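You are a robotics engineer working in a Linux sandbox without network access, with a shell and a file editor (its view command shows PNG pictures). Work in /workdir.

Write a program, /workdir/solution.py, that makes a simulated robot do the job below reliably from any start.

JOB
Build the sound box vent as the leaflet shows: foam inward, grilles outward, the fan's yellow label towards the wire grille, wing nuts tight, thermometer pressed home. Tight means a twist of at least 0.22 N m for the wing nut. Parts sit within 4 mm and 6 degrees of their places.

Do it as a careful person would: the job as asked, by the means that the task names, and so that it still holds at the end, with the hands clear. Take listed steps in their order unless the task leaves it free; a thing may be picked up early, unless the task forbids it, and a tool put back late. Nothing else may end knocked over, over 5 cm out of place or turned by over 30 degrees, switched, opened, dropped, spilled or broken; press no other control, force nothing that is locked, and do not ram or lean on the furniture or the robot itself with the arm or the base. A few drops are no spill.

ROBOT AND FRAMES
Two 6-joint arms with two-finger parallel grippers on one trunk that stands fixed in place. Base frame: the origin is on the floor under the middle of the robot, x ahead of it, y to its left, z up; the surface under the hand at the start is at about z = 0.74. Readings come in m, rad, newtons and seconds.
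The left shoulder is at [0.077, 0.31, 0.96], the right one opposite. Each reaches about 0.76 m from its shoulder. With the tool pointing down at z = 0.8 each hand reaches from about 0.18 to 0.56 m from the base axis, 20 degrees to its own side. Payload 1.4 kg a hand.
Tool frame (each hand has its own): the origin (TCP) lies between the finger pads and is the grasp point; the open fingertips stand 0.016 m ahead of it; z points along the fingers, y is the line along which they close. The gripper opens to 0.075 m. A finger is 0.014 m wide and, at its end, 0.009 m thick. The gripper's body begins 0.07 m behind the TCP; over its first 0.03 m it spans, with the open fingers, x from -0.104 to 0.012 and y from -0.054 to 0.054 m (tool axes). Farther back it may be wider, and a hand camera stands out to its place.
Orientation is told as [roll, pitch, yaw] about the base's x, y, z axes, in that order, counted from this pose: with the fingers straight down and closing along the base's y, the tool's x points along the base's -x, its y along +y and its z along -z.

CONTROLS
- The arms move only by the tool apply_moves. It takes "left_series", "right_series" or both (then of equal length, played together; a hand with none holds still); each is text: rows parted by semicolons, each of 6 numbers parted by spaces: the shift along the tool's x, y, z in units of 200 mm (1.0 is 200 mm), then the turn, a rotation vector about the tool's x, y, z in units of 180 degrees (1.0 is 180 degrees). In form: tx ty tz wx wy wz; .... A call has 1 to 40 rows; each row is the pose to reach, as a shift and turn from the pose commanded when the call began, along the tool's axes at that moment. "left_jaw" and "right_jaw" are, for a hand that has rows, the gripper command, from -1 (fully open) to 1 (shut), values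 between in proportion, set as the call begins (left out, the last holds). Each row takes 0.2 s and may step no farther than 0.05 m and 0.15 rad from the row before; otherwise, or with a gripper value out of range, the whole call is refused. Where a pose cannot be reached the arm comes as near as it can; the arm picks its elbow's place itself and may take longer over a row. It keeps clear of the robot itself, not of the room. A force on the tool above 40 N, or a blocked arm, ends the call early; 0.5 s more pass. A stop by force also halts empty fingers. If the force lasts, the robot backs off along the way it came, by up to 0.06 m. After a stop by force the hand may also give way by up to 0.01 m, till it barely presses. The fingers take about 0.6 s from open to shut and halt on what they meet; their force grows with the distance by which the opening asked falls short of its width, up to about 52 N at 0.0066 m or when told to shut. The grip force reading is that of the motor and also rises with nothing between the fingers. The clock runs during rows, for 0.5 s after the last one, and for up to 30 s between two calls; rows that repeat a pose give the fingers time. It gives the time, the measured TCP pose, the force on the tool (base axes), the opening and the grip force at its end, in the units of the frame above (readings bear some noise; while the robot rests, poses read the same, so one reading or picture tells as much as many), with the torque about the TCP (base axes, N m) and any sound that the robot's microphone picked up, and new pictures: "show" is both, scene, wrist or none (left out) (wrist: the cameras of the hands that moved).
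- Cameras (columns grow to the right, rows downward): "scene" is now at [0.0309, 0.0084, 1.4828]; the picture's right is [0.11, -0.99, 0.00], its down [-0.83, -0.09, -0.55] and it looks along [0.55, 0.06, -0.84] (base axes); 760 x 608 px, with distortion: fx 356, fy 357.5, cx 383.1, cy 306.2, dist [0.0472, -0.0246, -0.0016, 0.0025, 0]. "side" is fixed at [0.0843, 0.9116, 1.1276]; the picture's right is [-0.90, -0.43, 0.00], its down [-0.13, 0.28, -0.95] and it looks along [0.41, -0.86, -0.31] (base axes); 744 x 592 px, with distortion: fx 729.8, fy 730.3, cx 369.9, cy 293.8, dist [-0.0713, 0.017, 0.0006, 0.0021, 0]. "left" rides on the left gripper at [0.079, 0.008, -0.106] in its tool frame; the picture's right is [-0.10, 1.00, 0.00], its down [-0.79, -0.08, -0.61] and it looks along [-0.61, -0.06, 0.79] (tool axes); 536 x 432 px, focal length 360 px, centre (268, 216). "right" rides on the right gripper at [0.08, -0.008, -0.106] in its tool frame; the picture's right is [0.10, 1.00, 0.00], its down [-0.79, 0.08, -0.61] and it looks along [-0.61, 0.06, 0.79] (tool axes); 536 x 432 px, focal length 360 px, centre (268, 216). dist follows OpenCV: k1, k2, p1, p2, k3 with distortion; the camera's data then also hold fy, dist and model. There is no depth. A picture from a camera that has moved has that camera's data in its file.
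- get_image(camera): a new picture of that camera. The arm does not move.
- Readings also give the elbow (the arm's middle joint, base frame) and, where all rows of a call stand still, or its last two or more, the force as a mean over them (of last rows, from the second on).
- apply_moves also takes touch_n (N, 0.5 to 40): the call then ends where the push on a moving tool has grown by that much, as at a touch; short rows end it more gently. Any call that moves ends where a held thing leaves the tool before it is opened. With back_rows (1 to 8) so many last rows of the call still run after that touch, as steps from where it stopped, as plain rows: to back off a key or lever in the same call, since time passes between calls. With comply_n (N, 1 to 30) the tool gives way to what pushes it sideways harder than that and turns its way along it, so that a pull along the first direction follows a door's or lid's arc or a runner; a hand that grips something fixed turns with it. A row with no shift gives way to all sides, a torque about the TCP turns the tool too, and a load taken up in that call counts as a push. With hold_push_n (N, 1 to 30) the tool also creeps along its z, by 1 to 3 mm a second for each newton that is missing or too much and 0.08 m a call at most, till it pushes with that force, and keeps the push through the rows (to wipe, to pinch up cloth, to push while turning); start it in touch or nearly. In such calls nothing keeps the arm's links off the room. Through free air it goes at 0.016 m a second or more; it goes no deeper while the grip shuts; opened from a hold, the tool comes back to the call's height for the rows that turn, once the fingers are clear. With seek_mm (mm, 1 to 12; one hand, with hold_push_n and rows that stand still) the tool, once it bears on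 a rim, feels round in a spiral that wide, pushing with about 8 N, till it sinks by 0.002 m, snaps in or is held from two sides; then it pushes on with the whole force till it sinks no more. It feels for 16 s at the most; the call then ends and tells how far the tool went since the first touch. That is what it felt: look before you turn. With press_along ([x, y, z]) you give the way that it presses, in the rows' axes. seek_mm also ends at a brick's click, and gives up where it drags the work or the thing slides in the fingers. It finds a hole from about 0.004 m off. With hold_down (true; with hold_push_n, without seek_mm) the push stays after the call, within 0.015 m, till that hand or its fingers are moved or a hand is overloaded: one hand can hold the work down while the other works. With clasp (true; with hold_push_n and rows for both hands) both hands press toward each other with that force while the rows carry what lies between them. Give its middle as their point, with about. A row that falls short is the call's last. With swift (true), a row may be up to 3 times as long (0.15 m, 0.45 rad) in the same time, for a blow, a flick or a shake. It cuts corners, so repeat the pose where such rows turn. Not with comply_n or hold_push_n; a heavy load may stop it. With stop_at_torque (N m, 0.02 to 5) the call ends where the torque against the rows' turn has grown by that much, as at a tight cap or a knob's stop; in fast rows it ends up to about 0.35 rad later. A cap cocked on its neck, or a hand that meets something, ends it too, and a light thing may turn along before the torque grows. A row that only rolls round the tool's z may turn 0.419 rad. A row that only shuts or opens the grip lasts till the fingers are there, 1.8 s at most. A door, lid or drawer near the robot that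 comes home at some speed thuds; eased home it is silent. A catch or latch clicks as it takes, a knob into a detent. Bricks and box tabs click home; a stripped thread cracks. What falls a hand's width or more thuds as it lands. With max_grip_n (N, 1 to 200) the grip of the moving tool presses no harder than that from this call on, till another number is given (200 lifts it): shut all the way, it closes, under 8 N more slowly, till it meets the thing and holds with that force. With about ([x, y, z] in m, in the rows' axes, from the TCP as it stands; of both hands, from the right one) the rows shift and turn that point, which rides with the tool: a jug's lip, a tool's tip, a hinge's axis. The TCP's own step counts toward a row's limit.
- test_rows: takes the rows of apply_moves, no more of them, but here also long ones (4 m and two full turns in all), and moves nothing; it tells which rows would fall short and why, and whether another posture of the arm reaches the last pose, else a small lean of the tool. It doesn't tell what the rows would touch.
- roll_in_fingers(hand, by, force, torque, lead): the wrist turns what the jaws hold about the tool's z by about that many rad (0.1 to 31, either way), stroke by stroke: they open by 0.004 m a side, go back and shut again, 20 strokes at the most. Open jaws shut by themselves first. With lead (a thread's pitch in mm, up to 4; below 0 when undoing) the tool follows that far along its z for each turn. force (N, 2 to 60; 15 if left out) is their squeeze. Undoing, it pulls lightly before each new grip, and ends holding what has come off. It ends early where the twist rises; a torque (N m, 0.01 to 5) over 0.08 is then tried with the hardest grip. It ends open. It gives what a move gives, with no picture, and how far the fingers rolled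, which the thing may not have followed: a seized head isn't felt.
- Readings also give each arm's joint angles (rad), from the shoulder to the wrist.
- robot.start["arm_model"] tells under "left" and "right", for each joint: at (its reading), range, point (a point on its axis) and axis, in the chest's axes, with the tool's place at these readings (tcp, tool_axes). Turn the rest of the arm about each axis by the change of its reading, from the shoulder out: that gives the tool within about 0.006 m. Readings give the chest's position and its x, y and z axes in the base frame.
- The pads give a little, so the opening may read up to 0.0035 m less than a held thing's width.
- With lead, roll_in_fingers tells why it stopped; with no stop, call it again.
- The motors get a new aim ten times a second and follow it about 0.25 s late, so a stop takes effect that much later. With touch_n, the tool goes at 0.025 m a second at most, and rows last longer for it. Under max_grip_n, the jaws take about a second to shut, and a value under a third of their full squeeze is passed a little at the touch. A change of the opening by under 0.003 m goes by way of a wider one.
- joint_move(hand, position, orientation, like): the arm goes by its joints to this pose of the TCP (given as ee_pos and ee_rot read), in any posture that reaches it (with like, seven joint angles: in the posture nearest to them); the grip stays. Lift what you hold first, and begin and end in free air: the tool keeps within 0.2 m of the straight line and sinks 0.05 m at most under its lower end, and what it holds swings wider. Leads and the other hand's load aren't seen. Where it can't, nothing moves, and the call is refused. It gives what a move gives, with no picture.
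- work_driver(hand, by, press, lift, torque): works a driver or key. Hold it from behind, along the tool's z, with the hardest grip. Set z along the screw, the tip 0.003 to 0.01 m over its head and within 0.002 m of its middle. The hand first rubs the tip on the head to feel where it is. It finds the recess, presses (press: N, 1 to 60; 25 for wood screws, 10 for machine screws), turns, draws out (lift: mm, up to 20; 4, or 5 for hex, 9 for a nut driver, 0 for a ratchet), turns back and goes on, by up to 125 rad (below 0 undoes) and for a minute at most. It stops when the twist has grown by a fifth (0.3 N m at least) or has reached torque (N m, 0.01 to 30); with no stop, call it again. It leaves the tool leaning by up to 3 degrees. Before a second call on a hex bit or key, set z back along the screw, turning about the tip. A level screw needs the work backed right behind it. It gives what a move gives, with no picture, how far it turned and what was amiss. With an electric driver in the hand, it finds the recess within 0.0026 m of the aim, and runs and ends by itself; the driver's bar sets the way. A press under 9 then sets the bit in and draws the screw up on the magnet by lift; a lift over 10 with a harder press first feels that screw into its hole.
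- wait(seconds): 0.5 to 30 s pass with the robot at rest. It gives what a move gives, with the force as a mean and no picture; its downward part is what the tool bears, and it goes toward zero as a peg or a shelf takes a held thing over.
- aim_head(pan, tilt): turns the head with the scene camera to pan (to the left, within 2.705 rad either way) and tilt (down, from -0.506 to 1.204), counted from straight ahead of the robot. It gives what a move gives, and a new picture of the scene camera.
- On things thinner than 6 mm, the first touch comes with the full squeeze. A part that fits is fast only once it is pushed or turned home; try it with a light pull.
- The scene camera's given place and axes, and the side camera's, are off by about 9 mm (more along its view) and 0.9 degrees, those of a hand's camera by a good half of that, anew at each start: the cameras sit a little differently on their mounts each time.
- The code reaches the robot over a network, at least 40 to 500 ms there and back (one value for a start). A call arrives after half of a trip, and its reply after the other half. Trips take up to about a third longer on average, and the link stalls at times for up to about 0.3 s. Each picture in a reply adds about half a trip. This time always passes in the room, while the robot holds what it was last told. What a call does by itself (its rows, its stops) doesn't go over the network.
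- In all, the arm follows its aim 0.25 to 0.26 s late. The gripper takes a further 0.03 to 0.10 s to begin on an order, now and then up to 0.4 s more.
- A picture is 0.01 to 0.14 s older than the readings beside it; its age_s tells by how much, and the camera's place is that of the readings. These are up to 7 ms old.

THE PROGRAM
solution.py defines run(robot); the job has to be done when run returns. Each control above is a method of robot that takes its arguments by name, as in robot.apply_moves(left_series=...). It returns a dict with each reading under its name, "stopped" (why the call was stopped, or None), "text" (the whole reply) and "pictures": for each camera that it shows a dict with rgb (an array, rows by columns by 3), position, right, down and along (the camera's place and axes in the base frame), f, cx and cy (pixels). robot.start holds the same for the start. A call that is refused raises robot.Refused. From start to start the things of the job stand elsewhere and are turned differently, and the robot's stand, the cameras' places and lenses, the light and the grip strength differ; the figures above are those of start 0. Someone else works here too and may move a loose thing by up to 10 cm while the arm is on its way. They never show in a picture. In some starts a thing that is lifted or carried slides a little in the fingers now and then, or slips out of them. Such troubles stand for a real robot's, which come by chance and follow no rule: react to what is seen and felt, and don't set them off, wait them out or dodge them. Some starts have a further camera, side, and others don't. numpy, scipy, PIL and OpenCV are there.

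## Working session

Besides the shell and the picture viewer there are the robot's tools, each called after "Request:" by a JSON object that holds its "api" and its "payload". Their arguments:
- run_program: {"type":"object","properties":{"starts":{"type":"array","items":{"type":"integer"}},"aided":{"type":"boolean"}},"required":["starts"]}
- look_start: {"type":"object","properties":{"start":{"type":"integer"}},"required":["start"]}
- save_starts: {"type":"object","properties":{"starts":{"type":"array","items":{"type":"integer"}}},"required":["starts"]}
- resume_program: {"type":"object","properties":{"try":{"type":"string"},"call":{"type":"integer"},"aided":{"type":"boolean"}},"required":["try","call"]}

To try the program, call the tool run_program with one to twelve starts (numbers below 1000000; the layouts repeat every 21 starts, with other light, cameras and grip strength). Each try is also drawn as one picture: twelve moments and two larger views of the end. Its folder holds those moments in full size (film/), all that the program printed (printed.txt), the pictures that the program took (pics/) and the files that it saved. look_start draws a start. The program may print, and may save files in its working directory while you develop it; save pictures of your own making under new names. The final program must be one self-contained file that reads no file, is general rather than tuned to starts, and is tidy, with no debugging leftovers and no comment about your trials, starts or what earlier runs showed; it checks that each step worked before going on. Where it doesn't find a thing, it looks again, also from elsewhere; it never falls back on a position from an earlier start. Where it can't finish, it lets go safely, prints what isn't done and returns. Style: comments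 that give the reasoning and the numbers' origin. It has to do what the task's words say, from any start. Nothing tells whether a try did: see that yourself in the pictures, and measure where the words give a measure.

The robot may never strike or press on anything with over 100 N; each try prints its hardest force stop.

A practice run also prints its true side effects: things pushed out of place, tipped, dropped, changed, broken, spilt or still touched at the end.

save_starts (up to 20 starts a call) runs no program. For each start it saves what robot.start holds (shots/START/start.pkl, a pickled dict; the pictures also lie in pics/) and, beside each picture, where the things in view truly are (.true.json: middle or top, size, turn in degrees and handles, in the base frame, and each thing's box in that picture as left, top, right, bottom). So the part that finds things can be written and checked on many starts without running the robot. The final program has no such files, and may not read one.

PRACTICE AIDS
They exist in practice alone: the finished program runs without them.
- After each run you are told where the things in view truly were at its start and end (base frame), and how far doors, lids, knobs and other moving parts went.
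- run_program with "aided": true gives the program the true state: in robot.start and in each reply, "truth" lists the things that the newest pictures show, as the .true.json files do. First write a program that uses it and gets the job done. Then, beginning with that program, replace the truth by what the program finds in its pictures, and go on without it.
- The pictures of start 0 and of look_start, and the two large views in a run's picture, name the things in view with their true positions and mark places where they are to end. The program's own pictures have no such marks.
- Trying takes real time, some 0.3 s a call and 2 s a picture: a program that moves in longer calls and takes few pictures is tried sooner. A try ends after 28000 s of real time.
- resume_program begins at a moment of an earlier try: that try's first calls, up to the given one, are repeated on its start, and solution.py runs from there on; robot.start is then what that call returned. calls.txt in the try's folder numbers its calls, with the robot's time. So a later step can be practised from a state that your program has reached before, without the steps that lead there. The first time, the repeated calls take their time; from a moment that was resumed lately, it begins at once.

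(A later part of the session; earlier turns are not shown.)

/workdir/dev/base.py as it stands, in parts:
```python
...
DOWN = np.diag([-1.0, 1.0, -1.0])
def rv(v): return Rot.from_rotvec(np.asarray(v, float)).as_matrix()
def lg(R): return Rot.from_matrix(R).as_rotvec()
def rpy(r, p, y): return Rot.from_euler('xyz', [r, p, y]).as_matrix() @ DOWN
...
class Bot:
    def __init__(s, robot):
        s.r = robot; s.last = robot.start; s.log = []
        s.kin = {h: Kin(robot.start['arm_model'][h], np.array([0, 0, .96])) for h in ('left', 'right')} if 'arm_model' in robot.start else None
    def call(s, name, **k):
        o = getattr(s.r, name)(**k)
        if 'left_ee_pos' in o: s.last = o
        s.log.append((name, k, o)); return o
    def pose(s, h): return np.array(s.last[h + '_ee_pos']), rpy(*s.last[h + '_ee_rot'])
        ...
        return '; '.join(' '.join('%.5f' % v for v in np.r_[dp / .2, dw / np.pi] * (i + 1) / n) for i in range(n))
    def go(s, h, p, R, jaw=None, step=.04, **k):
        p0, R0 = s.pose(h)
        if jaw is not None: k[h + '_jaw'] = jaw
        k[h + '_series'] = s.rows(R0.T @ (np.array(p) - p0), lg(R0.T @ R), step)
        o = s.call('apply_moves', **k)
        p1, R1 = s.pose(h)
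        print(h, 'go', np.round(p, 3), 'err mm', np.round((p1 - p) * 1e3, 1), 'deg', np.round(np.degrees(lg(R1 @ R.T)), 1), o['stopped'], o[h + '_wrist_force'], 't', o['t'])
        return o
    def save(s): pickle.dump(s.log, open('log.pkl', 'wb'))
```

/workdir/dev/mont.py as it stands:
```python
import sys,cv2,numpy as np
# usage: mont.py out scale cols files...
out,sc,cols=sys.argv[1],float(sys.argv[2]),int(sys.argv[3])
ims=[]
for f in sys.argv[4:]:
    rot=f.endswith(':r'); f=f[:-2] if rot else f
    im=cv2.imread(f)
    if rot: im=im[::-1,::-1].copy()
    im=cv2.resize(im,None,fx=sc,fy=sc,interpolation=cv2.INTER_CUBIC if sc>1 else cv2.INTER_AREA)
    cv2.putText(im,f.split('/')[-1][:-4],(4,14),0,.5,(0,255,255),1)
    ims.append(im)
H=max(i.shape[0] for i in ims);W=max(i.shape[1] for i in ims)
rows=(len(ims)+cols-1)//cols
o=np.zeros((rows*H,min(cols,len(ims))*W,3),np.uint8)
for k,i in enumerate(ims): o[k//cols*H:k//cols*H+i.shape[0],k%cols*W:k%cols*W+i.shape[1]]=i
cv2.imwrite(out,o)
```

View /workdir/tmp/a.png

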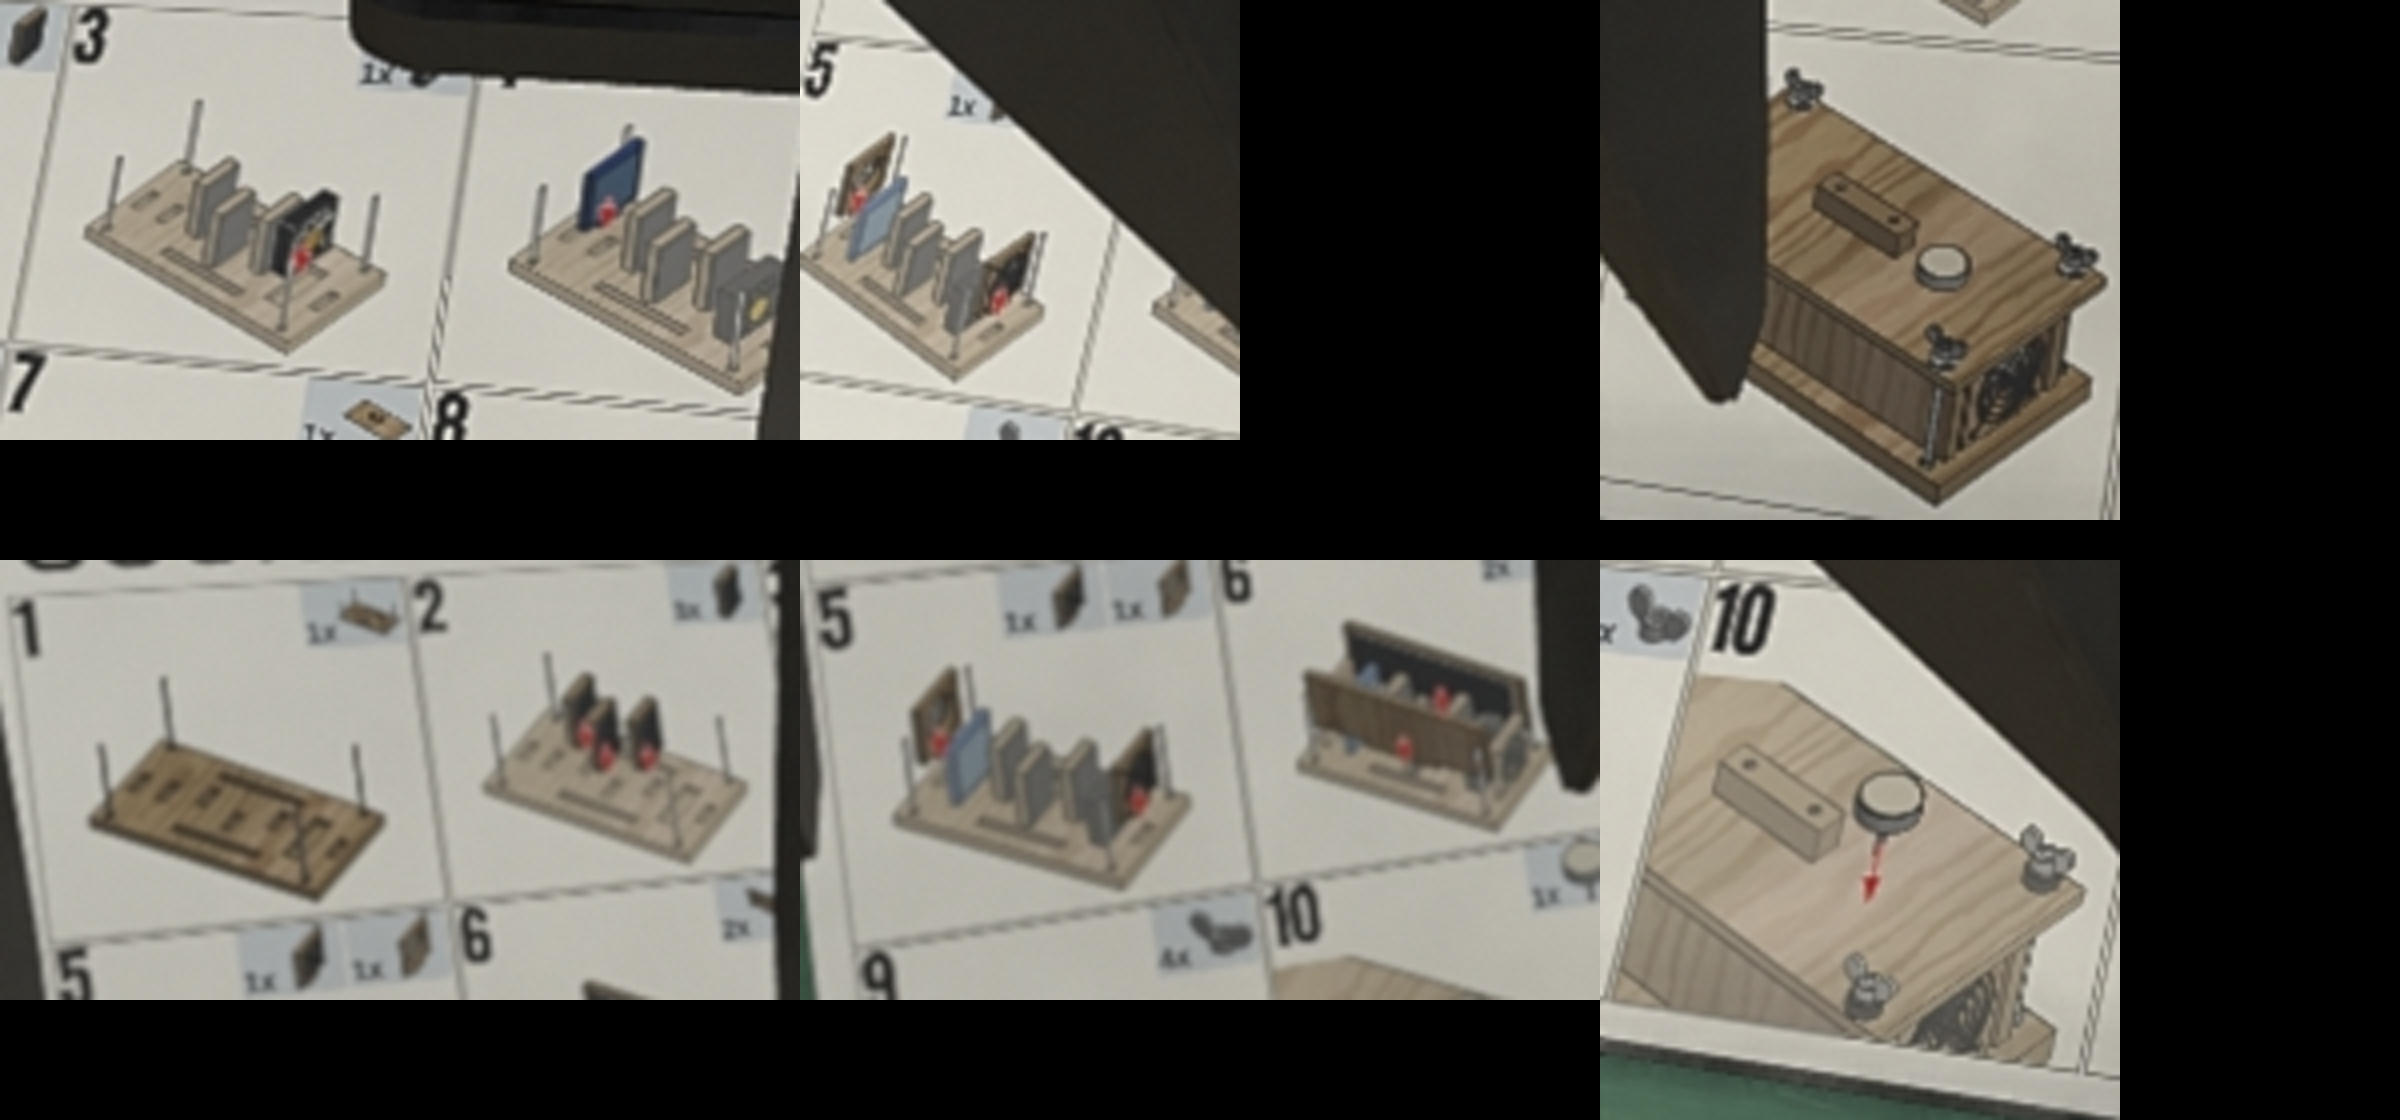

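```bash
cd /workdir; python3 - <<'E'
s=open('dev/base.py').read()
a=s.index('    def go(s'); b=s.index('    def save(s')
s=s[:a]+'''    def jm(s, h, p, R):
        e = Rot.from_matrix(R @ DOWN.T).as_euler('xyz')
        o = s.call('joint_move', hand=h, position=[float(v) for v in p], orientation=[float(v) for v in e])
        s.cmd[h] = (np.array(p, float), R); s.rep(h, o); return o
    def rep(s, h, o):
        p, R = s.cmd[h]; p1, R1 = s.pose(h)
        print(h, 'cmd', np.round(p, 4), 'err mm', np.round((p1 - p) * 1e3, 1), 'deg', np.round(np.degrees(lg(R1 @ R.T)), 1), o['stopped'], o[h + '_wrist_force'], 'w', o[h+'_grip_width'], 't', o['t'], 'n', len(s.log))
    def go(s, h, p, R=None, jaw=None, step=.04, hold=0, **k):
        p0, R0 = s.cmd[h]
        if R is None: R = R0
        if jaw is not None: k[h + '_jaw'] = jaw
        rows = s.rows(R0.T @ (np.array(p) - p0), lg(R0.T @ R), step)
        k[h + '_series'] = rows + ('; ' + rows.split('; ')[-1]) * hold
        o = s.call('apply_moves', **k)
        s.cmd[h] = (np.array(p, float), R); s.rep(h, o)
        return o
'''+s[b:]
s=s.replace("s.log = []\n","s.log = []\n        s.cmd = {h: s.pose(h) for h in ('left', 'right')}\n")
open('dev/base.py','w').write(s)
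E
cat > dev/e2.py <<'E'
def run(robot):
    b = Bot(robot)
    d = np.radians
    R0 = rpy(0,0,0)
    o=b.jm('right', [.40, -.3, .95], R0); print(o['text'])
    b.rep('right', b.call('wait', seconds=1))
    b.rep('right', b.call('wait', seconds=2))
    p = np.array([.4,-.3,.95])
    for ax in range(3):
        for s in [1]*8+[-1]*12+[1]*4:
            p[ax] += .002*s; b.go('right', p)
    for ax in range(3):
        w=np.zeros(3)
        for s in [1]*5+[-1]*8+[1]*3:
            w[ax]+=d(1)*s; b.go('right', p, rv(w)@R0)
    for x,y,z,pi,ya in [(.45,-.33,.95,10,0),(.45,-.27,.85,0,0),(.5,-.27,.83,0,0),(.5,-.33,.83,-30,0),(.46,-.38,.89,0,0),(.38,-.42,.88,0,0),(.34,-.42,.88,-30,0),(.45,-.42,.95,-30,20),(.55,-.42,.89,-30,20),(.45,-.2,.95,0,0),
                        (.40,-.1,.95,20,0),(.40,-.02,.95,20,0),(.38,-.02,.90,20,0),(.38,-.1,.90,20,0),(.45,-.02,1.0,0,0),(.58,-.05,.92,0,0),(.6,-.06,.84,-10,0),(.5,-.2,1.0,0,0)]:
        b.go('right',[x,y,z],rpy(0,d(pi),d(ya)),hold=2,show='wrist')
    b.go('right',[.3,-.45,1.0],R0)
    b.jm('left',[.4,.3,1.0],R0)
    for x,y,z,pi,ya in [(.42,.3,1.0,10,0),(.36,.24,.9,0,0),(.48,.24,.9,0,0),(.58,.24,.9,0,0),(.58,.36,.9,0,0),(.36,.36,.9,0,0),(.42,.2,.95,0,60),(.5,.15,.95,-20,60),(.55,.16,.9,-20,60),(.4,.05,.95,10,0),(.4,0,.92,10,0)]:
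        b.go('left',[x,y,z],rpy(0,d(pi),d(ya)),hold=2,show='wrist')
    b.save()
E
cat dev/base.py dev/e2.py > solution.py
```

```text
(no output)
```

Request:
{"api": "run_program", "payload": {"starts": [0], "aided": true}}

```text
start 0: the program ran to its end; ended at 150 s after 154 calls; force stops 0; side effects: none; picture: runs/005_start0/film.png
truly, at the start (base frame, m): vent floor middle [0.369, -0.012, 0.807], turned -93.0 degrees; side wall middle [0.454, 0.385, 0.797], turned 1.0 degrees; side wall middle [0.455, 0.33, 0.797], turned 1.0 degrees; foam baffle middle [0.35, 0.269, 0.797], turned 1.0 degrees; foam baffle middle [0.703, 0.308, 0.788], turned 3.0 degrees; foam baffle middle [0.416, 0.515, 0.788], turned -68.0 degrees; louvre panel middle [0.338, 0.21, 0.797], turned 1.0 degrees; wire grille panel middle [0.574, 0.212, 0.797], turned 1.0 degrees; blue dust filter middle [0.456, 0.213, 0.797], turned 1.0 degrees; cooling fan middle [0.611, -0.365, 0.818], turned 33.0 degrees; vent lid middle [0.605, -0.003, 0.755], turned 92.0 degrees; rubber buffer middle [0.444, -0.245, 0.782], turned -86.0 degrees; rubber buffer middle [0.447, -0.3, 0.782], turned -86.0 degrees; rubber buffer middle [0.451, -0.355, 0.782], turned -86.0 degrees; rubber buffer middle [0.454, -0.41, 0.782], turned -86.0 degrees; wing nut middle [0.504, -0.241, 0.787], turned 4.0 degrees
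truly, at the end (base frame, m): vent floor middle [0.369, -0.012, 0.807], turned -93.0 degrees; side wall middle [0.454, 0.385, 0.797], turned 1.0 degrees; side wall middle [0.455, 0.33, 0.797], turned 1.0 degrees; foam baffle middle [0.35, 0.269, 0.797], turned 1.0 degrees; foam baffle middle [0.703, 0.308, 0.788], turned 3.0 degrees; foam baffle middle [0.416, 0.515, 0.788], turned -68.0 degrees; louvre panel middle [0.338, 0.21, 0.797], turned 1.0 degrees; wire grille panel middle [0.574, 0.212, 0.797], turned 1.0 degrees; blue dust filter middle [0.456, 0.213, 0.797], turned 1.0 degrees; cooling fan middle [0.611, -0.365, 0.818], turned 33.0 degrees; vent lid middle [0.605, -0.003, 0.755], turned 92.0 degrees; rubber buffer middle [0.444, -0.245, 0.782], turned -86.0 degrees; rubber buffer middle [0.447, -0.3, 0.782], turned -86.0 degrees; rubber buffer middle [0.451, -0.355, 0.782], turned -86.0 degrees; rubber buffer middle [0.454, -0.41, 0.782], turned -86.0 degrees; wing nut middle [0.504, -0.241, 0.787], turned 4.0 degrees
.1] None [-4.8, -2.0, -1.5] w 0.075 t 116.7 n 134
right cmd [ 0.4  -0.02  0.95] err mm [  16.6 -109.9   -1.8] deg [  0.9 -17.4   0.2] None [-4.1, -1.7, -2.0] w 0.075 t 117.5 n 135
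right cmd [ 0.38 -0.02  0.9 ] err mm [  19.8 -113.7  -12.1] deg [ -0.8 -13.3   0.4] None [2.8, 1.5, -0.3] w 0.075 t 118.9 n 136
right cmd [ 0.38 -0.1   0.9 ] err mm [  19.  -110.6  -12.6] deg [ -0.1 -12.7  -1. ] None [3.9, 0.4, -0.4] w 0.075 t 120.3 n 137
right cmd [ 0.45 -0.02  1.  ] err mm [  -8.4 -108.1    4.6] deg [  0.6 -13.6   0.6] None [-1.5, -1.2, -1.5] w 0.075 t 122.1 n 138
right cmd [ 0.58 -0.05  0.92] err mm [-48.6 -83.4  72. ] deg [  2.5 -20.8  -1.1] None [-2.4, -0.6, -0.7] w 0.075 t 123.2 n 139
right cmd [ 0.6  -0.06  0.84] err mm [-58.9 -88.8  62.8] deg [  0.6 -12.4  -0.3] None [3.6, 1.6, 0.3] w 0.075 t 124.8 n 140
right cmd [ 0.5 -0.2  1. ] err mm [-90.4 -94.2  33.9] deg [ -0.2 -13.   -0.7] None [-0.6, 0.0, -1.1] w 0.075 t 127.1 n 141
right cmd [ 0.3  -0.45  1.  ] err mm [-90.9 -89.4  -7.4] deg [  0.3 -12.9  -1.9] None [-0.4, 1.9, -1.2] w 0.075 t 129.5 n 142
left cmd [0.4 0.3 1. ] err mm [ 2.9 -2.1  0.1] deg [-0.3 -1.4 -2.8] None [-2.9, 0.6, -0.5] w 0.0748 t 130.6 n 143
left cmd [0.42 0.3  1.  ] err mm [-18.4  -1.7   1.2] deg [-0.3 -9.9 -0.7] None [-3.2, 0.4, -1.9] w 0.0748 t 131.4 n 144
left cmd [0.36 0.24 0.9 ] err mm [ -4.3   0.9 -12.9] deg [-0.2 -7.2 -0.2] None [2.3, 0.0, -0.2] w 0.0748 t 133.2 n 145
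left cmd [0.48 0.24 0.9 ] err mm [-4.3 -1.6 14.8] deg [-0.4 -9.8  0.4] None [-3.2, 0.0, -0.9] w 0.0748 t 134.8 n 146
left cmd [0.58 0.24 0.9 ] err mm [-12.9  -5.5  28.7] deg [ -0.9 -15.3   0.4] None [-2.7, 0.2, -1.0] w 0.0748 t 136.0 n 147
left cmd [0.58 0.36 0.9 ] err mm [-14.1   6.8  24.6] deg [  1.1 -15.    0.7] None [-4.6, -0.5, -2.7] w 0.0748 t 137.6 n 148
left cmd [0.36 0.36 0.9 ] err mm [-31.2   1.7 -14.7] deg [ 0.3 -8.4  0.1] None [2.2, 0.0, 0.2] w 0.0748 t 139.8 n 149
left cmd [0.42 0.2  0.95] err mm [-42.3  -0.9  -4.3] deg [-0.4 -9.5 -0.6] None [-1.6, 0.3, 0.0] w 0.0748 t 142.6 n 150
left cmd [0.5  0.15 0.95] err mm [-45.   -1.7   8.9] deg [-1.2 -9.2 -0.7] None [-2.9, 1.8, -0.7] w 0.0748 t 144.2 n 151
left cmd [0.55 0.16 0.9 ] err mm [-40.5   1.9  16.8] deg [ 0.2 -8.7  0.3] None [-2.1, 0.5, -1.1] w 0.0748 t 145.6 n 152
left cmd [0.4  0.05 0.95] err mm [-40.7   2.   -6.8] deg [ 0.3 -9.9  0.5] None [-3.3, 1.8, -2.0] w 0.0748 t 148.6 n 153
left cmd [0.4  0.   0.92] err mm [-36.1   1.4  -5. ] deg [ 0.1 -9.9 -0.6] None [-3.1, 3.5, -1.6] w 0.0748 t 150.1 n 154
```

```bash
cd /workdir; cut -c1-200 runs/005_start0/printed.txt | sed 's/None//; s/ w 0.075//' | head -165
```

```text
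right cmd [ 0.4  -0.3   0.95] err mm [-2.4  2.1  1.8] deg [ 0.1 -0.4  3. ]  [-3.4, 0.2, -1.3] t 1.3 n 1
t: 1.3
left_ee_pos: [0.267, 0.4538, 0.9989]
left_ee_rot: [0.0, 0.005, 0.01]
left_wrist_force: [-0.2, 0.6, 0.1]
left_wrist_torque: [-0.01, -0.01, -0.02]
left_grip_width: 0.0748
left_grasp_force: 0.1
left_joint angles: [-0.55, 0.091, 0.0, 1.656, 1.398, 1.574, -0.539]
left_elbow: [0.0973, 0.319, 1.2246]
right_ee_pos: [0.3976, -0.2979, 0.9518]
right_ee_rot: [0.002, -0.007, 0.052]
right_wrist_force: [-3.4, 0.2, -1.3]
right_wrist_torque: [0.02, 0.03, 0.0]
right_grip_width: 0.075
right_grasp_force: 0.1
right_joint angles: [0.01, 0.421, 0.0, 1.424, 1.29, 1.567, -0.042]
right_elbow: [0.1874, -0.2999, 1.2027]
chest position: [-0.0001, 0.0, 0.9601]
chest axes: [[1.0, 0.0001, 0.0], [-0.0001, 1.0, 0.0], [0.0, 0.0, 1.0]]
head pan, tilt: [0.108, 0.99]
right cmd [ 0.4  -0.3   0.95] err mm [-2.3  2.2  1.8] deg [ 0.2 -0.4  0.9]  [-3.2, 0.0, -1.5] t 2.8 n 2
right cmd [ 0.4  -0.3   0.95] err mm [-2.1  2.1  1.9] deg [ 0.2 -0.5  0.8]  [-2.5, 0.1, -1.4] t 5.4 n 3
right cmd [ 0.402 -0.3    0.95 ] err mm [-1.9  1.9  2.2] deg [ 0.2 -0.7  0.8]  [-3.5, 0.5, -1.7] t 6.2 n 4
right cmd [ 0.404 -0.3    0.95 ] err mm [-2.3  2.2  2.9] deg [ 0.2 -0.7  0.8]  [-3.1, 0.1, -1.0] t 6.9 n 5
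right cmd [ 0.406 -0.3    0.95 ] err mm [-2.2  1.9  2.1] deg [ 0.2 -0.6  0.8]  [-4.1, 0.4, -1.5] t 7.7 n 6
right cmd [ 0.408 -0.3    0.95 ] err mm [-2.5  2.2  2.2] deg [ 0.2 -0.7  0.8]  [-4.0, 0.1, -1.4] t 8.4 n 7
right cmd [ 0.41 -0.3   0.95] err mm [-1.5  2.2  3. ] deg [ 0.2 -0.8  0.8]  [-3.8, 0.5, -1.8] t 9.2 n 8
right cmd [ 0.412 -0.3    0.95 ] err mm [-1.9  2.2  2.7] deg [ 0.2 -0.7  0.8]  [-2.8, 0.4, -0.5] t 10.0 n 9
right cmd [ 0.414 -0.3    0.95 ] err mm [-1.3  2.2  2. ] deg [ 0.2 -0.8  0.8]  [-3.2, -0.8, -1.0] t 10.7 n 10
right cmd [ 0.416 -0.3    0.95 ] err mm [-2.1  2.1  3.2] deg [ 0.2 -0.7  0.8]  [-4.5, 0.0, -1.3] t 11.5 n 11
right cmd [ 0.414 -0.3    0.95 ] err mm [0.3 2.  3.2] deg [ 0.2 -0.7  0.8]  [-2.0, 0.4, -0.2] t 12.3 n 12
right cmd [ 0.412 -0.3    0.95 ] err mm [1.3 2.4 2.3] deg [ 0.2 -0.5  0.8]  [2.0, -0.1, 1.1] t 13.0 n 13
right cmd [ 0.41 -0.3   0.95] err mm [2.7 1.8 1.9] deg [ 0.2 -0.3  0.8]  [2.1, -0.2, 1.0] t 13.8 n 14
right cmd [ 0.408 -0.3    0.95 ] err mm [ 0.3  2.  -1.9] deg [0.2 0.7 0.8]  [3.4, -0.5, 1.4] t 14.6 n 15
right cmd [ 0.406 -0.3    0.95 ] err mm [ 0.1  1.8 -5. ] deg [0.2 1.2 0.7]  [3.7, -0.3, 0.4] t 15.3 n 16
right cmd [ 0.404 -0.3    0.95 ] err mm [ 1.1  1.8 -6. ] deg [0.2 1.3 0.7]  [3.6, 0.2, -0.2] t 16.1 n 17
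right cmd [ 0.402 -0.3    0.95 ] err mm [ 0.1  1.6 -5.9] deg [0.2 1.3 0.7]  [3.7, 1.0, -0.3] t 16.9 n 18
right cmd [ 0.4  -0.3   0.95] err mm [ 1.4  1.7 -5.4] deg [0.2 1.2 0.7]  [3.1, -0.3, 0.5] t 17.6 n 19
right cmd [ 0.398 -0.3    0.95 ] err mm [ 0.5  1.7 -5.7] deg [0.2 1.3 0.7]  [3.2, 0.4, 1.2] t 18.4 n 20
right cmd [ 0.396 -0.3    0.95 ] err mm [ 0.   1.6 -6.1] deg [0.2 1.3 0.7]  [2.8, -1.0, 0.4] t 19.2 n 21
right cmd [ 0.394 -0.3    0.95 ] err mm [ 0.7  1.6 -5.1] deg [0.2 1.2 0.7]  [2.9, 0.1, 0.5] t 19.9 n 22
right cmd [ 0.392 -0.3    0.95 ] err mm [ 0.9  1.7 -5.4] deg [0.2 1.3 0.7]  [2.5, 0.6, 1.3] t 20.7 n 23
right cmd [ 0.394 -0.3    0.95 ] err mm [-1.   1.5 -5.6] deg [0.2 1.2 0.7]  [1.4, 0.1, 0.9] t 21.5 n 24
right cmd [ 0.396 -0.3    0.95 ] err mm [-3.3  1.5 -5.7] deg [0.2 1.3 0.7]  [-0.5, 0.6, -0.6] t 22.2 n 25
right cmd [ 0.398 -0.3    0.95 ] err mm [-3.7  1.7 -4.7] deg [0.2 0.9 0.7]  [-1.6, -0.7, -0.7] t 23.0 n 26
right cmd [ 0.4  -0.3   0.95] err mm [-2.4  1.6 -2.2] deg [0.1 0.2 0.7]  [-1.9, -0.2, -0.1] t 23.8 n 27
right cmd [ 0.4   -0.298  0.95 ] err mm [-2.   0.6 -1.5] deg [0.1 0.1 0.7]  [-3.0, 0.5, -1.1] t 24.5 n 28
right cmd [ 0.4   -0.296  0.95 ] err mm [-2.  -0.4 -1.6] deg [0.1 0.1 0.6]  [-2.2, 0.3, -1.2] t 25.3 n 29
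right cmd [ 0.4   -0.294  0.95 ] err mm [-2.  -1.5 -1.4] deg [0.1 0.1 0.4]  [-2.4, -0.4, -1.0] t 26.1 n 30
right cmd [ 0.4   -0.292  0.95 ] err mm [-2.  -1.2 -1.5] deg [0.2 0.1 0.4]  [-1.8, -0.4, -1.7] t 26.8 n 31
right cmd [ 0.4  -0.29  0.95] err mm [-2.  -1.4 -1.2] deg [0.2 0.1 0.4]  [-2.1, -0.5, -1.7] t 27.6 n 32
right cmd [ 0.4   -0.288  0.95 ] err mm [-2.2 -1.4 -1.4] deg [0.2 0.1 0.4]  [-2.3, -0.2, -1.1] t 28.4 n 33
right cmd [ 0.4   -0.286  0.95 ] err mm [-2.1 -1.5 -1.3] deg [0.2 0.1 0.4]  [-2.2, 0.7, -1.0] t 29.1 n 34
right cmd [ 0.4   -0.284  0.95 ] err mm [-1.8 -1.4 -1.1] deg [0.2 0.1 0.4]  [-2.0, -0.9, -0.6] t 29.9 n 35
right cmd [ 0.4   -0.286  0.95 ] err mm [-1.8  0.5 -1.1] deg [0.2 0.1 0.3]  [-2.0, 0.0, -1.3] t 30.7 n 36
right cmd [ 0.4   -0.288  0.95 ] err mm [-1.8  1.6 -1.1] deg [0.2 0.  0.2]  [-2.9, -0.2, -1.3] t 31.4 n 37
right cmd [ 0.4  -0.29  0.95] err mm [-1.9  2.7 -1.1] deg [0.1 0.  0.1]  [-1.9, 0.3, -0.8] t 32.2 n 38
right cmd [ 0.4   -0.292  0.95 ] err mm [-1.7  3.8 -1.1] deg [0.1 0.  0. ]  [-1.1, 0.7, -0.6] t 33.0 n 39
right cmd [ 0.4   -0.294  0.95 ] err mm [-1.6  3.4 -1.1] deg [ 0.1 -0.  -0.2]  [-2.3, 0.5, -0.6] t 33.7 n 40
right cmd [ 0.4   -0.296  0.95 ] err mm [-1.6  3.5 -1.1] deg [ 0.1 -0.  -0.2]  [-2.0, 0.0, -0.6] t 34.5 n 41
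right cmd [ 0.4   -0.298  0.95 ] err mm [-1.4  3.6 -0.9] deg [ 0.1 -0.  -0.2]  [-1.1, 1.1, -0.4] t 35.3 n 42
right cmd [ 0.4  -0.3   0.95] err mm [-1.5  3.6 -1. ] deg [ 0.1 -0.  -0.2]  [-2.2, 0.7, -0.7] t 36.0 n 43
right cmd [ 0.4   -0.302  0.95 ] err mm [-1.4  3.  -1.1] deg [ 0.1 -0.  -0.2]  [-2.4, 0.3, -0.7] t 36.8 n 44
right cmd [ 0.4   -0.304  0.95 ] err mm [-1.3  3.3 -1. ] deg [ 0.1 -0.  -0.2]  [-2.6, 0.5, -2.0] t 37.6 n 45
right cmd [ 0.4   -0.306  0.95 ] err mm [-1.4  3.4 -1. ] deg [ 0.1 -0.  -0.2]  [-2.0, 0.1, -0.8] t 38.3 n 46
right cmd [ 0.4   -0.308  0.95 ] err mm [-1.3  3.6 -0.8] deg [ 0.1 -0.  -0.2]  [-2.2, 0.4, -1.0] t 39.1 n 47
right cmd [ 0.4   -0.306  0.95 ] err mm [-1.2  1.7 -0.8] deg [ 0.1 -0.1 -0.2]  [-1.9, -0.1, -0.6] t 39.9 n 48
right cmd [ 0.4   -0.304  0.95 ] err mm [-1.1  0.8 -0.9] deg [ 0.1 -0.1 -0.1]  [-1.5, -0.4, -0.4] t 40.6 n 49
right cmd [ 0.4   -0.302  0.95 ] err mm [-1.  -0.3 -0.7] deg [ 0.1 -0.1  0. ]  [-0.9, 0.3, -0.4] t 41.4 n 50
right cmd [ 0.4  -0.3   0.95] err mm [-1.1 -1.4 -1.1] deg [ 0.1 -0.1  0.1]  [-2.3, -0.1, -0.3] t 42.2 n 51
right cmd [ 0.4   -0.3    0.952] err mm [-2.1 -0.8 -2.5] deg [0.1 0.2 0.3]  [-2.6, -0.4, -1.0] t 42.9 n 52
right cmd [ 0.4   -0.3    0.954] err mm [-1.2 -0.7 -2.1] deg [0.1 0.  0.3]  [-2.1, 0.5, -1.8] t 43.7 n 53
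right cmd [ 0.4   -0.3    0.956] err mm [-0.8 -0.8 -1.6] deg [ 0.1 -0.1  0.3]  [-2.7, -0.3, -1.2] t 44.5 n 54
right cmd [ 0.4   -0.3    0.958] err mm [-2.1 -0.6 -3.2] deg [0.1 0.2 0.3]  [-1.9, -0.4, -1.3] t 45.2 n 55
right cmd [ 0.4  -0.3   0.96] err mm [-2.1 -0.7 -2.7] deg [0.1 0.2 0.3]  [-2.5, 0.4, -0.4] t 46.0 n 56
right cmd [ 0.4   -0.3    0.962] err mm [-2.4 -0.8 -3.4] deg [0.1 0.2 0.3]  [-1.6, 1.2, -1.0] t 46.8 n 57
right cmd [ 0.4   -0.3    0.964] err mm [-1.1 -0.9 -1.8] deg [ 0.1 -0.1  0.3]  [-1.9, -1.0, -1.2] t 47.5 n 58
right cmd [ 0.4   -0.3    0.966] err mm [-0.6 -0.9 -1.1] deg [ 0.1 -0.2  0.3]  [-3.0, 0.4, -1.4] t 48.3 n 59
right cmd [ 0.4   -0.3    0.964] err mm [-0.8 -1.1  0.9] deg [ 0.1 -0.1  0.3]  [-0.4, -0.5, -0.3] t 49.1 n 60
right cmd [ 0.4   -0.3    0.962] err mm [-0.4 -0.9  2.8] deg [ 0.1 -0.2  0.3]  [-0.6, -1.2, 1.1] t 49.8 n 61
right cmd [ 0.4  -0.3   0.96] err mm [ 0.1 -0.7  3.5] deg [ 0.1 -0.3  0.3]  [2.0, -0.5, 0.8] t 50.6 n 62
right cmd [ 0.4   -0.3    0.958] err mm [ 0.4 -0.6  3.8] deg [ 0.1 -0.4  0.3]  [0.4, -1.4, 1.1] t 51.5 n 63
right cmd [ 0.4   -0.3    0.956] err mm [ 0.4 -0.6  3.7] deg [ 0.1 -0.4  0.3]  [1.8, 0.0, 0.8] t 52.3 n 64
right cmd [ 0.4   -0.3    0.954] err mm [ 0.2 -0.5  3.4] deg [ 0.1 -0.3  0.3]  [1.5, -0.3, 0.4] t 53.0 n 65
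right cmd [ 0.4   -0.3    0.952] err mm [ 0.4 -0.6  4. ] deg [ 0.1 -0.4  0.3]  [1.6, 0.0, 1.8] t 53.8 n 66
right cmd [ 0.4  -0.3   0.95] err mm [ 0.6 -0.5  4. ] deg [ 0.1 -0.4  0.3]  [1.3, 0.0, 1.9] t 54.6 n 67
right cmd [ 0.4   -0.3    0.948] err mm [ 0.8 -0.5  4.2] deg [ 0.1 -0.4  0.3]  [0.7, 0.6, 0.5] t 55.3 n 68
right cmd [ 0.4   -0.3    0.946] err mm [ 0.9 -0.4  4.4] deg [ 0.1 -0.5  0.3]  [0.9, -0.1, 0.3] t 56.1 n 69
right cmd [ 0.4   -0.3    0.944] err mm [ 0.9 -0.6  4.5] deg [ 0.1 -0.5  0.3]  [0.9, -0.7, 0.8] t 56.9 n 70
right cmd [ 0.4   -0.3    0.942] err mm [ 1.5 -0.6  5. ] deg [ 0.1 -0.7  0.3]  [1.6, -1.1, 1.1] t 57.6 n 71
right cmd [ 0.4   -0.3    0.944] err mm [ 1.4 -0.6  3. ] deg [ 0.1 -0.6  0.3]  [0.3, -0.7, 2.1] t 58.4 n 72
right cmd [ 0.4   -0.3    0.946] err mm [ 1.1 -0.5  1.2] deg [ 0.1 -0.6  0.3]  [-0.3, -0.3, 0.1] t 59.2 n 73
right cmd [ 0.4   -0.3    0.948] err mm [ 0.3 -0.3 -0.5] deg [ 0.1 -0.4  0.3]  [-1.6, -0.1, 0.4] t 60.0 n 74
right cmd [ 0.4  -0.3   0.95] err mm [-1.5 -0.4 -1.6] deg [0.1 0.  0.3]  [-2.3, 0.1, -1.6] t 60.7 n 75
right cmd [ 0.4  -0.3   0.95] err mm [-1.9 -1.2 -0.6] deg [-0.7  0.2  0.1]  [-2.7, -0.1, -1.2] t 61.6 n 76
right cmd [ 0.4  -0.3   0.95] err mm [-1.6 -0.6 -0.5] deg [-0.8  0.1 -0.1]  [-0.6, 0.8, -1.5] t 62.4 n 77
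right cmd [ 0.4  -0.3   0.95] err mm [-2.  -0.5 -0.5] deg [-1.   0.2 -0.4]  [-2.9, 0.5, -1.0] t 63.1 n 78
right cmd [ 0.4  -0.3   0.95] err mm [-1.5  0.8  0. ] deg [-1.1  0.  -0.2]  [-0.2, 0.4, 0.7] t 63.9 n 79
right cmd [ 0.4  -0.3   0.95] err mm [-1.5 -0.1 -0.1] deg [-0.9  0.  -0.5]  [-1.4, 0.8, -0.2] t 64.7 n 80
right cmd [ 0.4  -0.3   0.95] err mm [-1.6  0.7  0.2] deg [ 0.2 -0.  -0.3]  [-2.7, 0.2, -0.5] t 65.4 n 81
right cmd [ 0.4  -0.3   0.95] err mm [-1.5  1.   0.2] deg [ 0.8 -0.  -0.1]  [-1.7, -0.5, -0.5] t 66.2 n 82
right cmd [ 0.4  -0.3   0.95] err mm [-1.4  0.1  0.1] deg [0.9 0.  0.1]  [-0.5, -1.1, -0.3] t 67.0 n 83
right cmd [ 0.4  -0.3   0.95] err mm [-1.4  0.2  0. ] deg [1.  0.  0.4]  [1.3, -0.2, 0.0] t 67.7 n 84
right cmd [ 0.4  -0.3   0.95] err mm [-1.4 -0.1 -0.1] deg [0.9 0.  0.5]  [-0.3, -0.2, -0.2] t 68.6 n 85
right cmd [ 0.4  -0.3   0.95] err mm [-1.5  0.1 -0.1] deg [0.9 0.1 0.1]  [-0.8, 0.2, -0.2] t 69.5 n 86
right cmd [ 0.4  -0.3   0.95] err mm [-1.5  0.3  0. ] deg [1.  0.1 0.4]  [-0.7, -0.3, 0.0] t 70.3 n 87
right cmd [ 0.4  -0.3   0.95] err mm [-1.4 -0.2  0.1] deg [0.9 0.  0.3]  [0.4, 0.6, 0.0] t 71.1 n 88
right cmd [ 0.4  -0.3   0.95] err mm [-1.5 -0.2  0. ] deg [-0.2  0.1  0.4]  [-1.9, 0.6, 0.7] t 71.8 n 89
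right cmd [ 0.4  -0.3   0.95] err mm [-1.6 -0.8 -0.2] deg [-0.9  0.1  0.2]  [-1.8, 0.0, -0.9] t 72.6 n 90
right cmd [ 0.4  -0.3   0.95] err mm [-1.8  0.1  0.1] deg [-0.9  0.1  0. ]  [-2.4, 0.4, -1.2] t 73.4 n 91
right cmd [ 0.4  -0.3   0.95] err mm [-1.2 -0.1  2.3] deg [-0.6 -0.9 -0.1]  [-4.2, -0.3, -1.2] t 74.3 n 92
right cmd [ 0.4  -0.3   0.95] err mm [-0.8  0.3  2.4] deg [-0.5 -0.9 -0.1]  [-3.9, 0.6, -1.2] t 75.1 n 93
right cmd [ 0.4  -0.3   0.95] err mm [-0.9  0.5  2.7] deg [-0.5 -1.1 -0.1]  [-3.1, -0.1, -1.2] t 75.9 n 94
right cmd [ 0.4  -0.3   0.95] err mm [-1.5  0.5  2.1] deg [-0.5 -1.  -0.1]  [-3.6, 0.3, -0.7] t 76.7 n 95
right cmd [ 0.4  -0.3   0.95] err mm [-1.5  0.6  1.8] deg [-0.5 -1.  -0.1]  [-3.2, -0.5, -1.2] t 77.4 n 96
right cmd [ 0.4  -0.3   0.95] err mm [-0.2  0.5  2.7] deg [-0.5  0.1 -0.1]  [-0.6, 0.4, -0.2] t 78.2 n 97
right cmd [ 0.4  -0.3   0.95] err mm [-0.4  0.5 -2.2] deg [-0.5  1.2 -0.1]  [3.5, 0.1, 0.2] t 79.0 n 98
right cmd [ 0.4  -0.3   0.95] err mm [-0.6  0.3 -5.9] deg [-0.4  1.7 -0.1]  [3.2, 0.4, 1.4] t 79.7 n 99
right cmd [ 0.4  -0.3   0.95] err mm [-0.4  0.6 -4.7] deg [-0.5  1.3 -0.1]  [3.2, 0.1, 0.9] t 80.5 n 100
right cmd [ 0.4  -0.3   0.95] err mm [-0.3  0.5 -5.6] deg [-0.4  1.6 -0.2]  [3.8, 0.3, 0.5] t 81.2 n 101
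right cmd [ 0.4  -0.3   0.95] err mm [ 0.4  0.6 -5.6] deg [-0.5  1.7 -0.1]  [3.6, -0.4, 0.3] t 82.0 n 102
right cmd [ 0.4  -0.3   0.95] err mm [-0.2  0.5 -4.2] deg [-0.5  1.3 -0.1]  [3.2, -0.2, 1.2] t 82.8 n 103
right cmd [ 0.4  -0.3   0.95] err mm [ 0.2  0.4 -4.7] deg [-0.4  1.6 -0.2]  [3.2, -0.7, 0.2] t 83.5 n 104
right cmd [ 0.4  -0.3   0.95] err mm [ 0.3  0.4 -5.2] deg [-0.4  0.6 -0.2]  [0.7, 0.5, -0.2] t 84.3 n 105
right cmd [ 0.4  -0.3   0.95] err mm [-1.7  0.5 -3.5] deg [-0.4  0.1 -0.2]  [-1.3, 0.8, -0.9] t 85.1 n 106
right cmd [ 0.4  -0.3   0.95] err mm [-1.1  0.3  2. ] deg [-0.4 -1.  -0.2]  [-2.4, -0.4, -2.0] t 85.9 n 107
right cmd [ 0.4  -0.3   0.95] err mm [-2.1  0.4  2.4] deg [-0.4 -0.7 -0.7]  [-3.7, -0.1, -2.1] t 86.7 n 108
right cmd [ 0.4  -0.3   0.95] err mm [-2.   0.1  2.5] deg [-0.4 -0.8 -0.8]  [-3.5, 0.1, -1.2] t 87.5 n 109
right cmd [ 0.4  -0.3   0.95] err mm [-1.6 -0.7  2.5] deg [-0.4 -0.8 -0.8]  [-3.0, 0.0, -1.3] t 88.2 n 110
right cmd [ 0.4  -0.3   0.95] err mm [-1.4 -0.7  2.6] deg [-0.5 -0.8 -0.9]  [-2.6, -0.1, -0.4] t 89.0 n 111
right cmd [ 0.4  -0.3   0.95] err mm [-2.1 -0.9  1.7] deg [-0.4 -0.4 -0.9]  [-2.3, 0.1, -1.5] t 89.8 n 112
right cmd [ 0.4  -0.3   0.95] err mm [-2.2 -1.3  1.7] deg [-0.4 -0.4  0.1]  [-3.3, 0.3, -0.8] t 90.5 n 113
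right cmd [ 0.4  -0.3   0.95] err mm [-2.2 -1.4  1.8] deg [-0.4 -0.4  0.8]  [-4.0, -0.8, -0.8] t 91.3 n 114
right cmd [ 0.4  -0.3   0.95] err mm [-2.  -1.7  2.2] deg [-0.4 -0.4  1. ]  [-3.5, 0.4, -1.7] t 92.1 n 115
right cmd [ 0.4  -0.3   0.95] err mm [-2.2 -1.3  2.3] deg [-0.4 -0.4  1.1]  [-3.8, 1.0, 0.0] t 92.8 n 116
right cmd [ 0.4  -0.3   0.95] err mm [-2.3 -0.6  2.3] deg [-0.4 -0.4  0.9]  [-3.6, -0.2, -0.9] t 93.6 n 117
right cmd [ 0.4  -0.3   0.95] err mm [-2.3 -0.2  2.4] deg [-0.4 -0.4  1.2]  [-3.8, 1.2, -0.9] t 94.4 n 118
right cmd [ 0.4  -0.3   0.95] err mm [-2.1  0.2  2.4] deg [-0.4 -0.4  1.2]  [-3.1, 0.1, -1.4] t 95.1 n 119
right cmd [ 0.4  -0.3   0.95] err mm [-2.1  0.6  2.5] deg [-0.4 -0.4  1. ]  [-3.9, 0.0, -0.7] t 95.9 n 120
right cmd [ 0.4  -0.3   0.95] err mm [-1.9  0.5  2.5] deg [-0.4 -0.4 -0. ]  [-3.3, 1.2, -0.8] t 96.7 n 121
right cmd [ 0.4  -0.3   0.95] err mm [-2.   0.5  2.6] deg [-0.4 -0.4 -0.6]  [-3.2, -0.1, -1.2] t 97.4 n 122
right cmd [ 0.4  -0.3   0.95] err mm [-1.9  0.2  2.6] deg [-0.4 -0.4 -0.6]  [-2.1, 0.1, -0.1] t 98.2 n 123
right cmd [ 0.45 -0.33  0.95] err mm [-9.3 10.  -2.9] deg [-0.4 -6.4 -0.8]  [-4.5, 0.5, -1.3] t 99.2 n 124
right cmd [ 0.45 -0.27  0.85] err mm [-12.1   9.2  -8.8] deg [-0.2 -1.9  0.7]  [3.8, 0.1, 0.3] t 100.8 n 125
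right cmd [ 0.5  -0.27  0.83] err mm [-11.3  10.8   5.6] deg [-0.1 -4.   0.3]  [-3.5, -0.5, -0.6] t 102.2 n 126
right cmd [ 0.5  -0.33  0.83] err mm [-11.9   9.   -5.8] deg [-0.5 -1.8 -0.8]  [3.5, -0.2, -0.7] t 104.2 n 127
right cmd [ 0.46 -0.38  0.89] err mm [-13.2  13.8   4.5] deg [ 0.4 -4.5 -0.4]  [-2.8, 0.8, -0.6] t 106.2 n 128
right cmd [ 0.38 -0.42  0.88] err mm [-12.9  11.2  -8.4] deg [ 0.3 -2.5 -0.7]  [3.1, 0.0, 0.6] t 107.8 n 129
right cmd [ 0.34 -0.42  0.88] err mm [-13.1  10.1  -9.2] deg [-0.  -2.4 -0.5]  [1.0, -1.7, 0.0] t 109.8 n 130
right cmd [ 0.45 -0.42  0.95] err mm [-17.9   6.9   2.3] deg [-0.9 -4.3 -1. ]  [-1.2, 0.0, 0.4] t 111.6 n 131
right cmd [ 0.55 -0.42  0.89] err mm [-19.9  10.9   5.7] deg [ 0.4 -3.4  0.7]  [-3.4, 0.9, -1.6] t 113.2 n 132
right cmd [ 0.45 -0.2   0.95] err mm [-18.9  11.5   2.4] deg [ 1.  -4.2  0.8]  [-3.6, -0.8, -1.1] t 115.7 n 133
right cmd [ 0.4  -0.1   0.95] err mm [ 16.5 -37.9  -3.5] deg [  0.6 -16.9   1.1]  [-4.8, -2.0, -1.5] t 116.7 n 134
right cmd [ 0.4  -0.02  0.95] err mm [  16.6 -109.9   -1.8] deg [  0.9 -17.4   0.2]  [-4.1, -1.7, -2.0] t 117.5 n 135
right cmd [ 0.38 -0.02  0.9 ] err mm [  19.8 -113.7  -12.1] deg [ -0.8 -13.3   0.4]  [2.8, 1.5, -0.3] t 118.9 n 136
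right cmd [ 0.38 -0.1   0.9 ] err mm [  19.  -110.6  -12.6] deg [ -0.1 -12.7  -1. ]  [3.9, 0.4, -0.4] t 120.3 n 137
right cmd [ 0.45 -0.02  1.  ] err mm [  -8.4 -108.1    4.6] deg [  0.6 -13.6   0.6]  [-1.5, -1.2, -1.5] t 122.1 n 138
right cmd [ 0.58 -0.05  0.92] err mm [-48.6 -83.4  72. ] deg [  2.5 -20.8  -1.1]  [-2.4, -0.6, -0.7] t 123.2 n 139
right cmd [ 0.6  -0.06  0.84] err mm [-58.9 -88.8  62.8] deg [  0.6 -12.4  -0.3]  [3.6, 1.6, 0.3] t 124.8 n 140
right cmd [ 0.5 -0.2  1. ] err mm [-90.4 -94.2  33.9] deg [ -0.2 -13.   -0.7]  [-0.6, 0.0, -1.1] t 127.1 n 141
right cmd [ 0.3  -0.45  1.  ] err mm [-90.9 -89.4  -7.4] deg [  0.3 -12.9  -1.9]  [-0.4, 1.9, -1.2] t 129.5 n 142
left cmd [0.4 0.3 1. ] err mm [ 2.9 -2.1  0.1] deg [-0.3 -1.4 -2.8]  [-2.9, 0.6, -0.5] w 0.0748 t 130.6 n 143
left cmd [0.42 0.3  1.  ] err mm [-18.4  -1.7   1.2] deg [-0.3 -9.9 -0.7]  [-3.2, 0.4, -1.9] w 0.0748 t 131.4 n 144
left cmd [0.36 0.24 0.9 ] err mm [ -4.3   0.9 -12.9] deg [-0.2 -7.2 -0.2]  [2.3, 0.0, -0.2] w 0.0748 t 133.2 n 145
```

```bash
cd /workdir; ls runs/005_start0/pics/*.png; python3 dev/mont.py tmp/a.png 1.2 3 $(for f in $(ls runs/005_start0/pics/*_right.png | tail -n +2 | head -9); do echo $f:r; done); python3 dev/mont.py tmp/b.png 1.2 3 $(for f in $(ls runs/005_start0/pics/*_left.png | tail -n +2 | tail -9); do echo $f:r; done)
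```

```text
runs/005_start0/pics/000_left.png
runs/005_start0/pics/000_right.png
runs/005_start0/pics/000_scene.png
runs/005_start0/pics/000_side.png
runs/005_start0/pics/142_right.png
runs/005_start0/pics/143_right.png
runs/005_start0/pics/144_right.png
runs/005_start0/pics/145_right.png
runs/005_start0/pics/147_right.png
runs/005_start0/pics/148_right.png
runs/005_start0/pics/149_right.png
runs/005_start0/pics/151_right.png
runs/005_start0/pics/152_right.png
runs/005_start0/pics/153_right.png
runs/005_start0/pics/155_right.png
runs/005_start0/pics/156_right.png
runs/005_start0/pics/157_right.png
runs/005_start0/pics/158_right.png
runs/005_start0/pics/159_right.png
runs/005_start0/pics/161_right.png
runs/005_start0/pics/162_right.png
runs/005_start0/pics/163_right.png
runs/005_start0/pics/167_left.png
runs/005_start0/pics/168_left.png
runs/005_start0/pics/169_left.png
runs/005_start0/pics/170_left.png
runs/005_start0/pics/171_left.png
runs/005_start0/pics/173_left.png
runs/005_start0/pics/174_left.png
runs/005_start0/pics/175_left.png
runs/005_start0/pics/176_left.png
runs/005_start0/pics/178_left.png
runs/005_start0/pics/179_left.png
```

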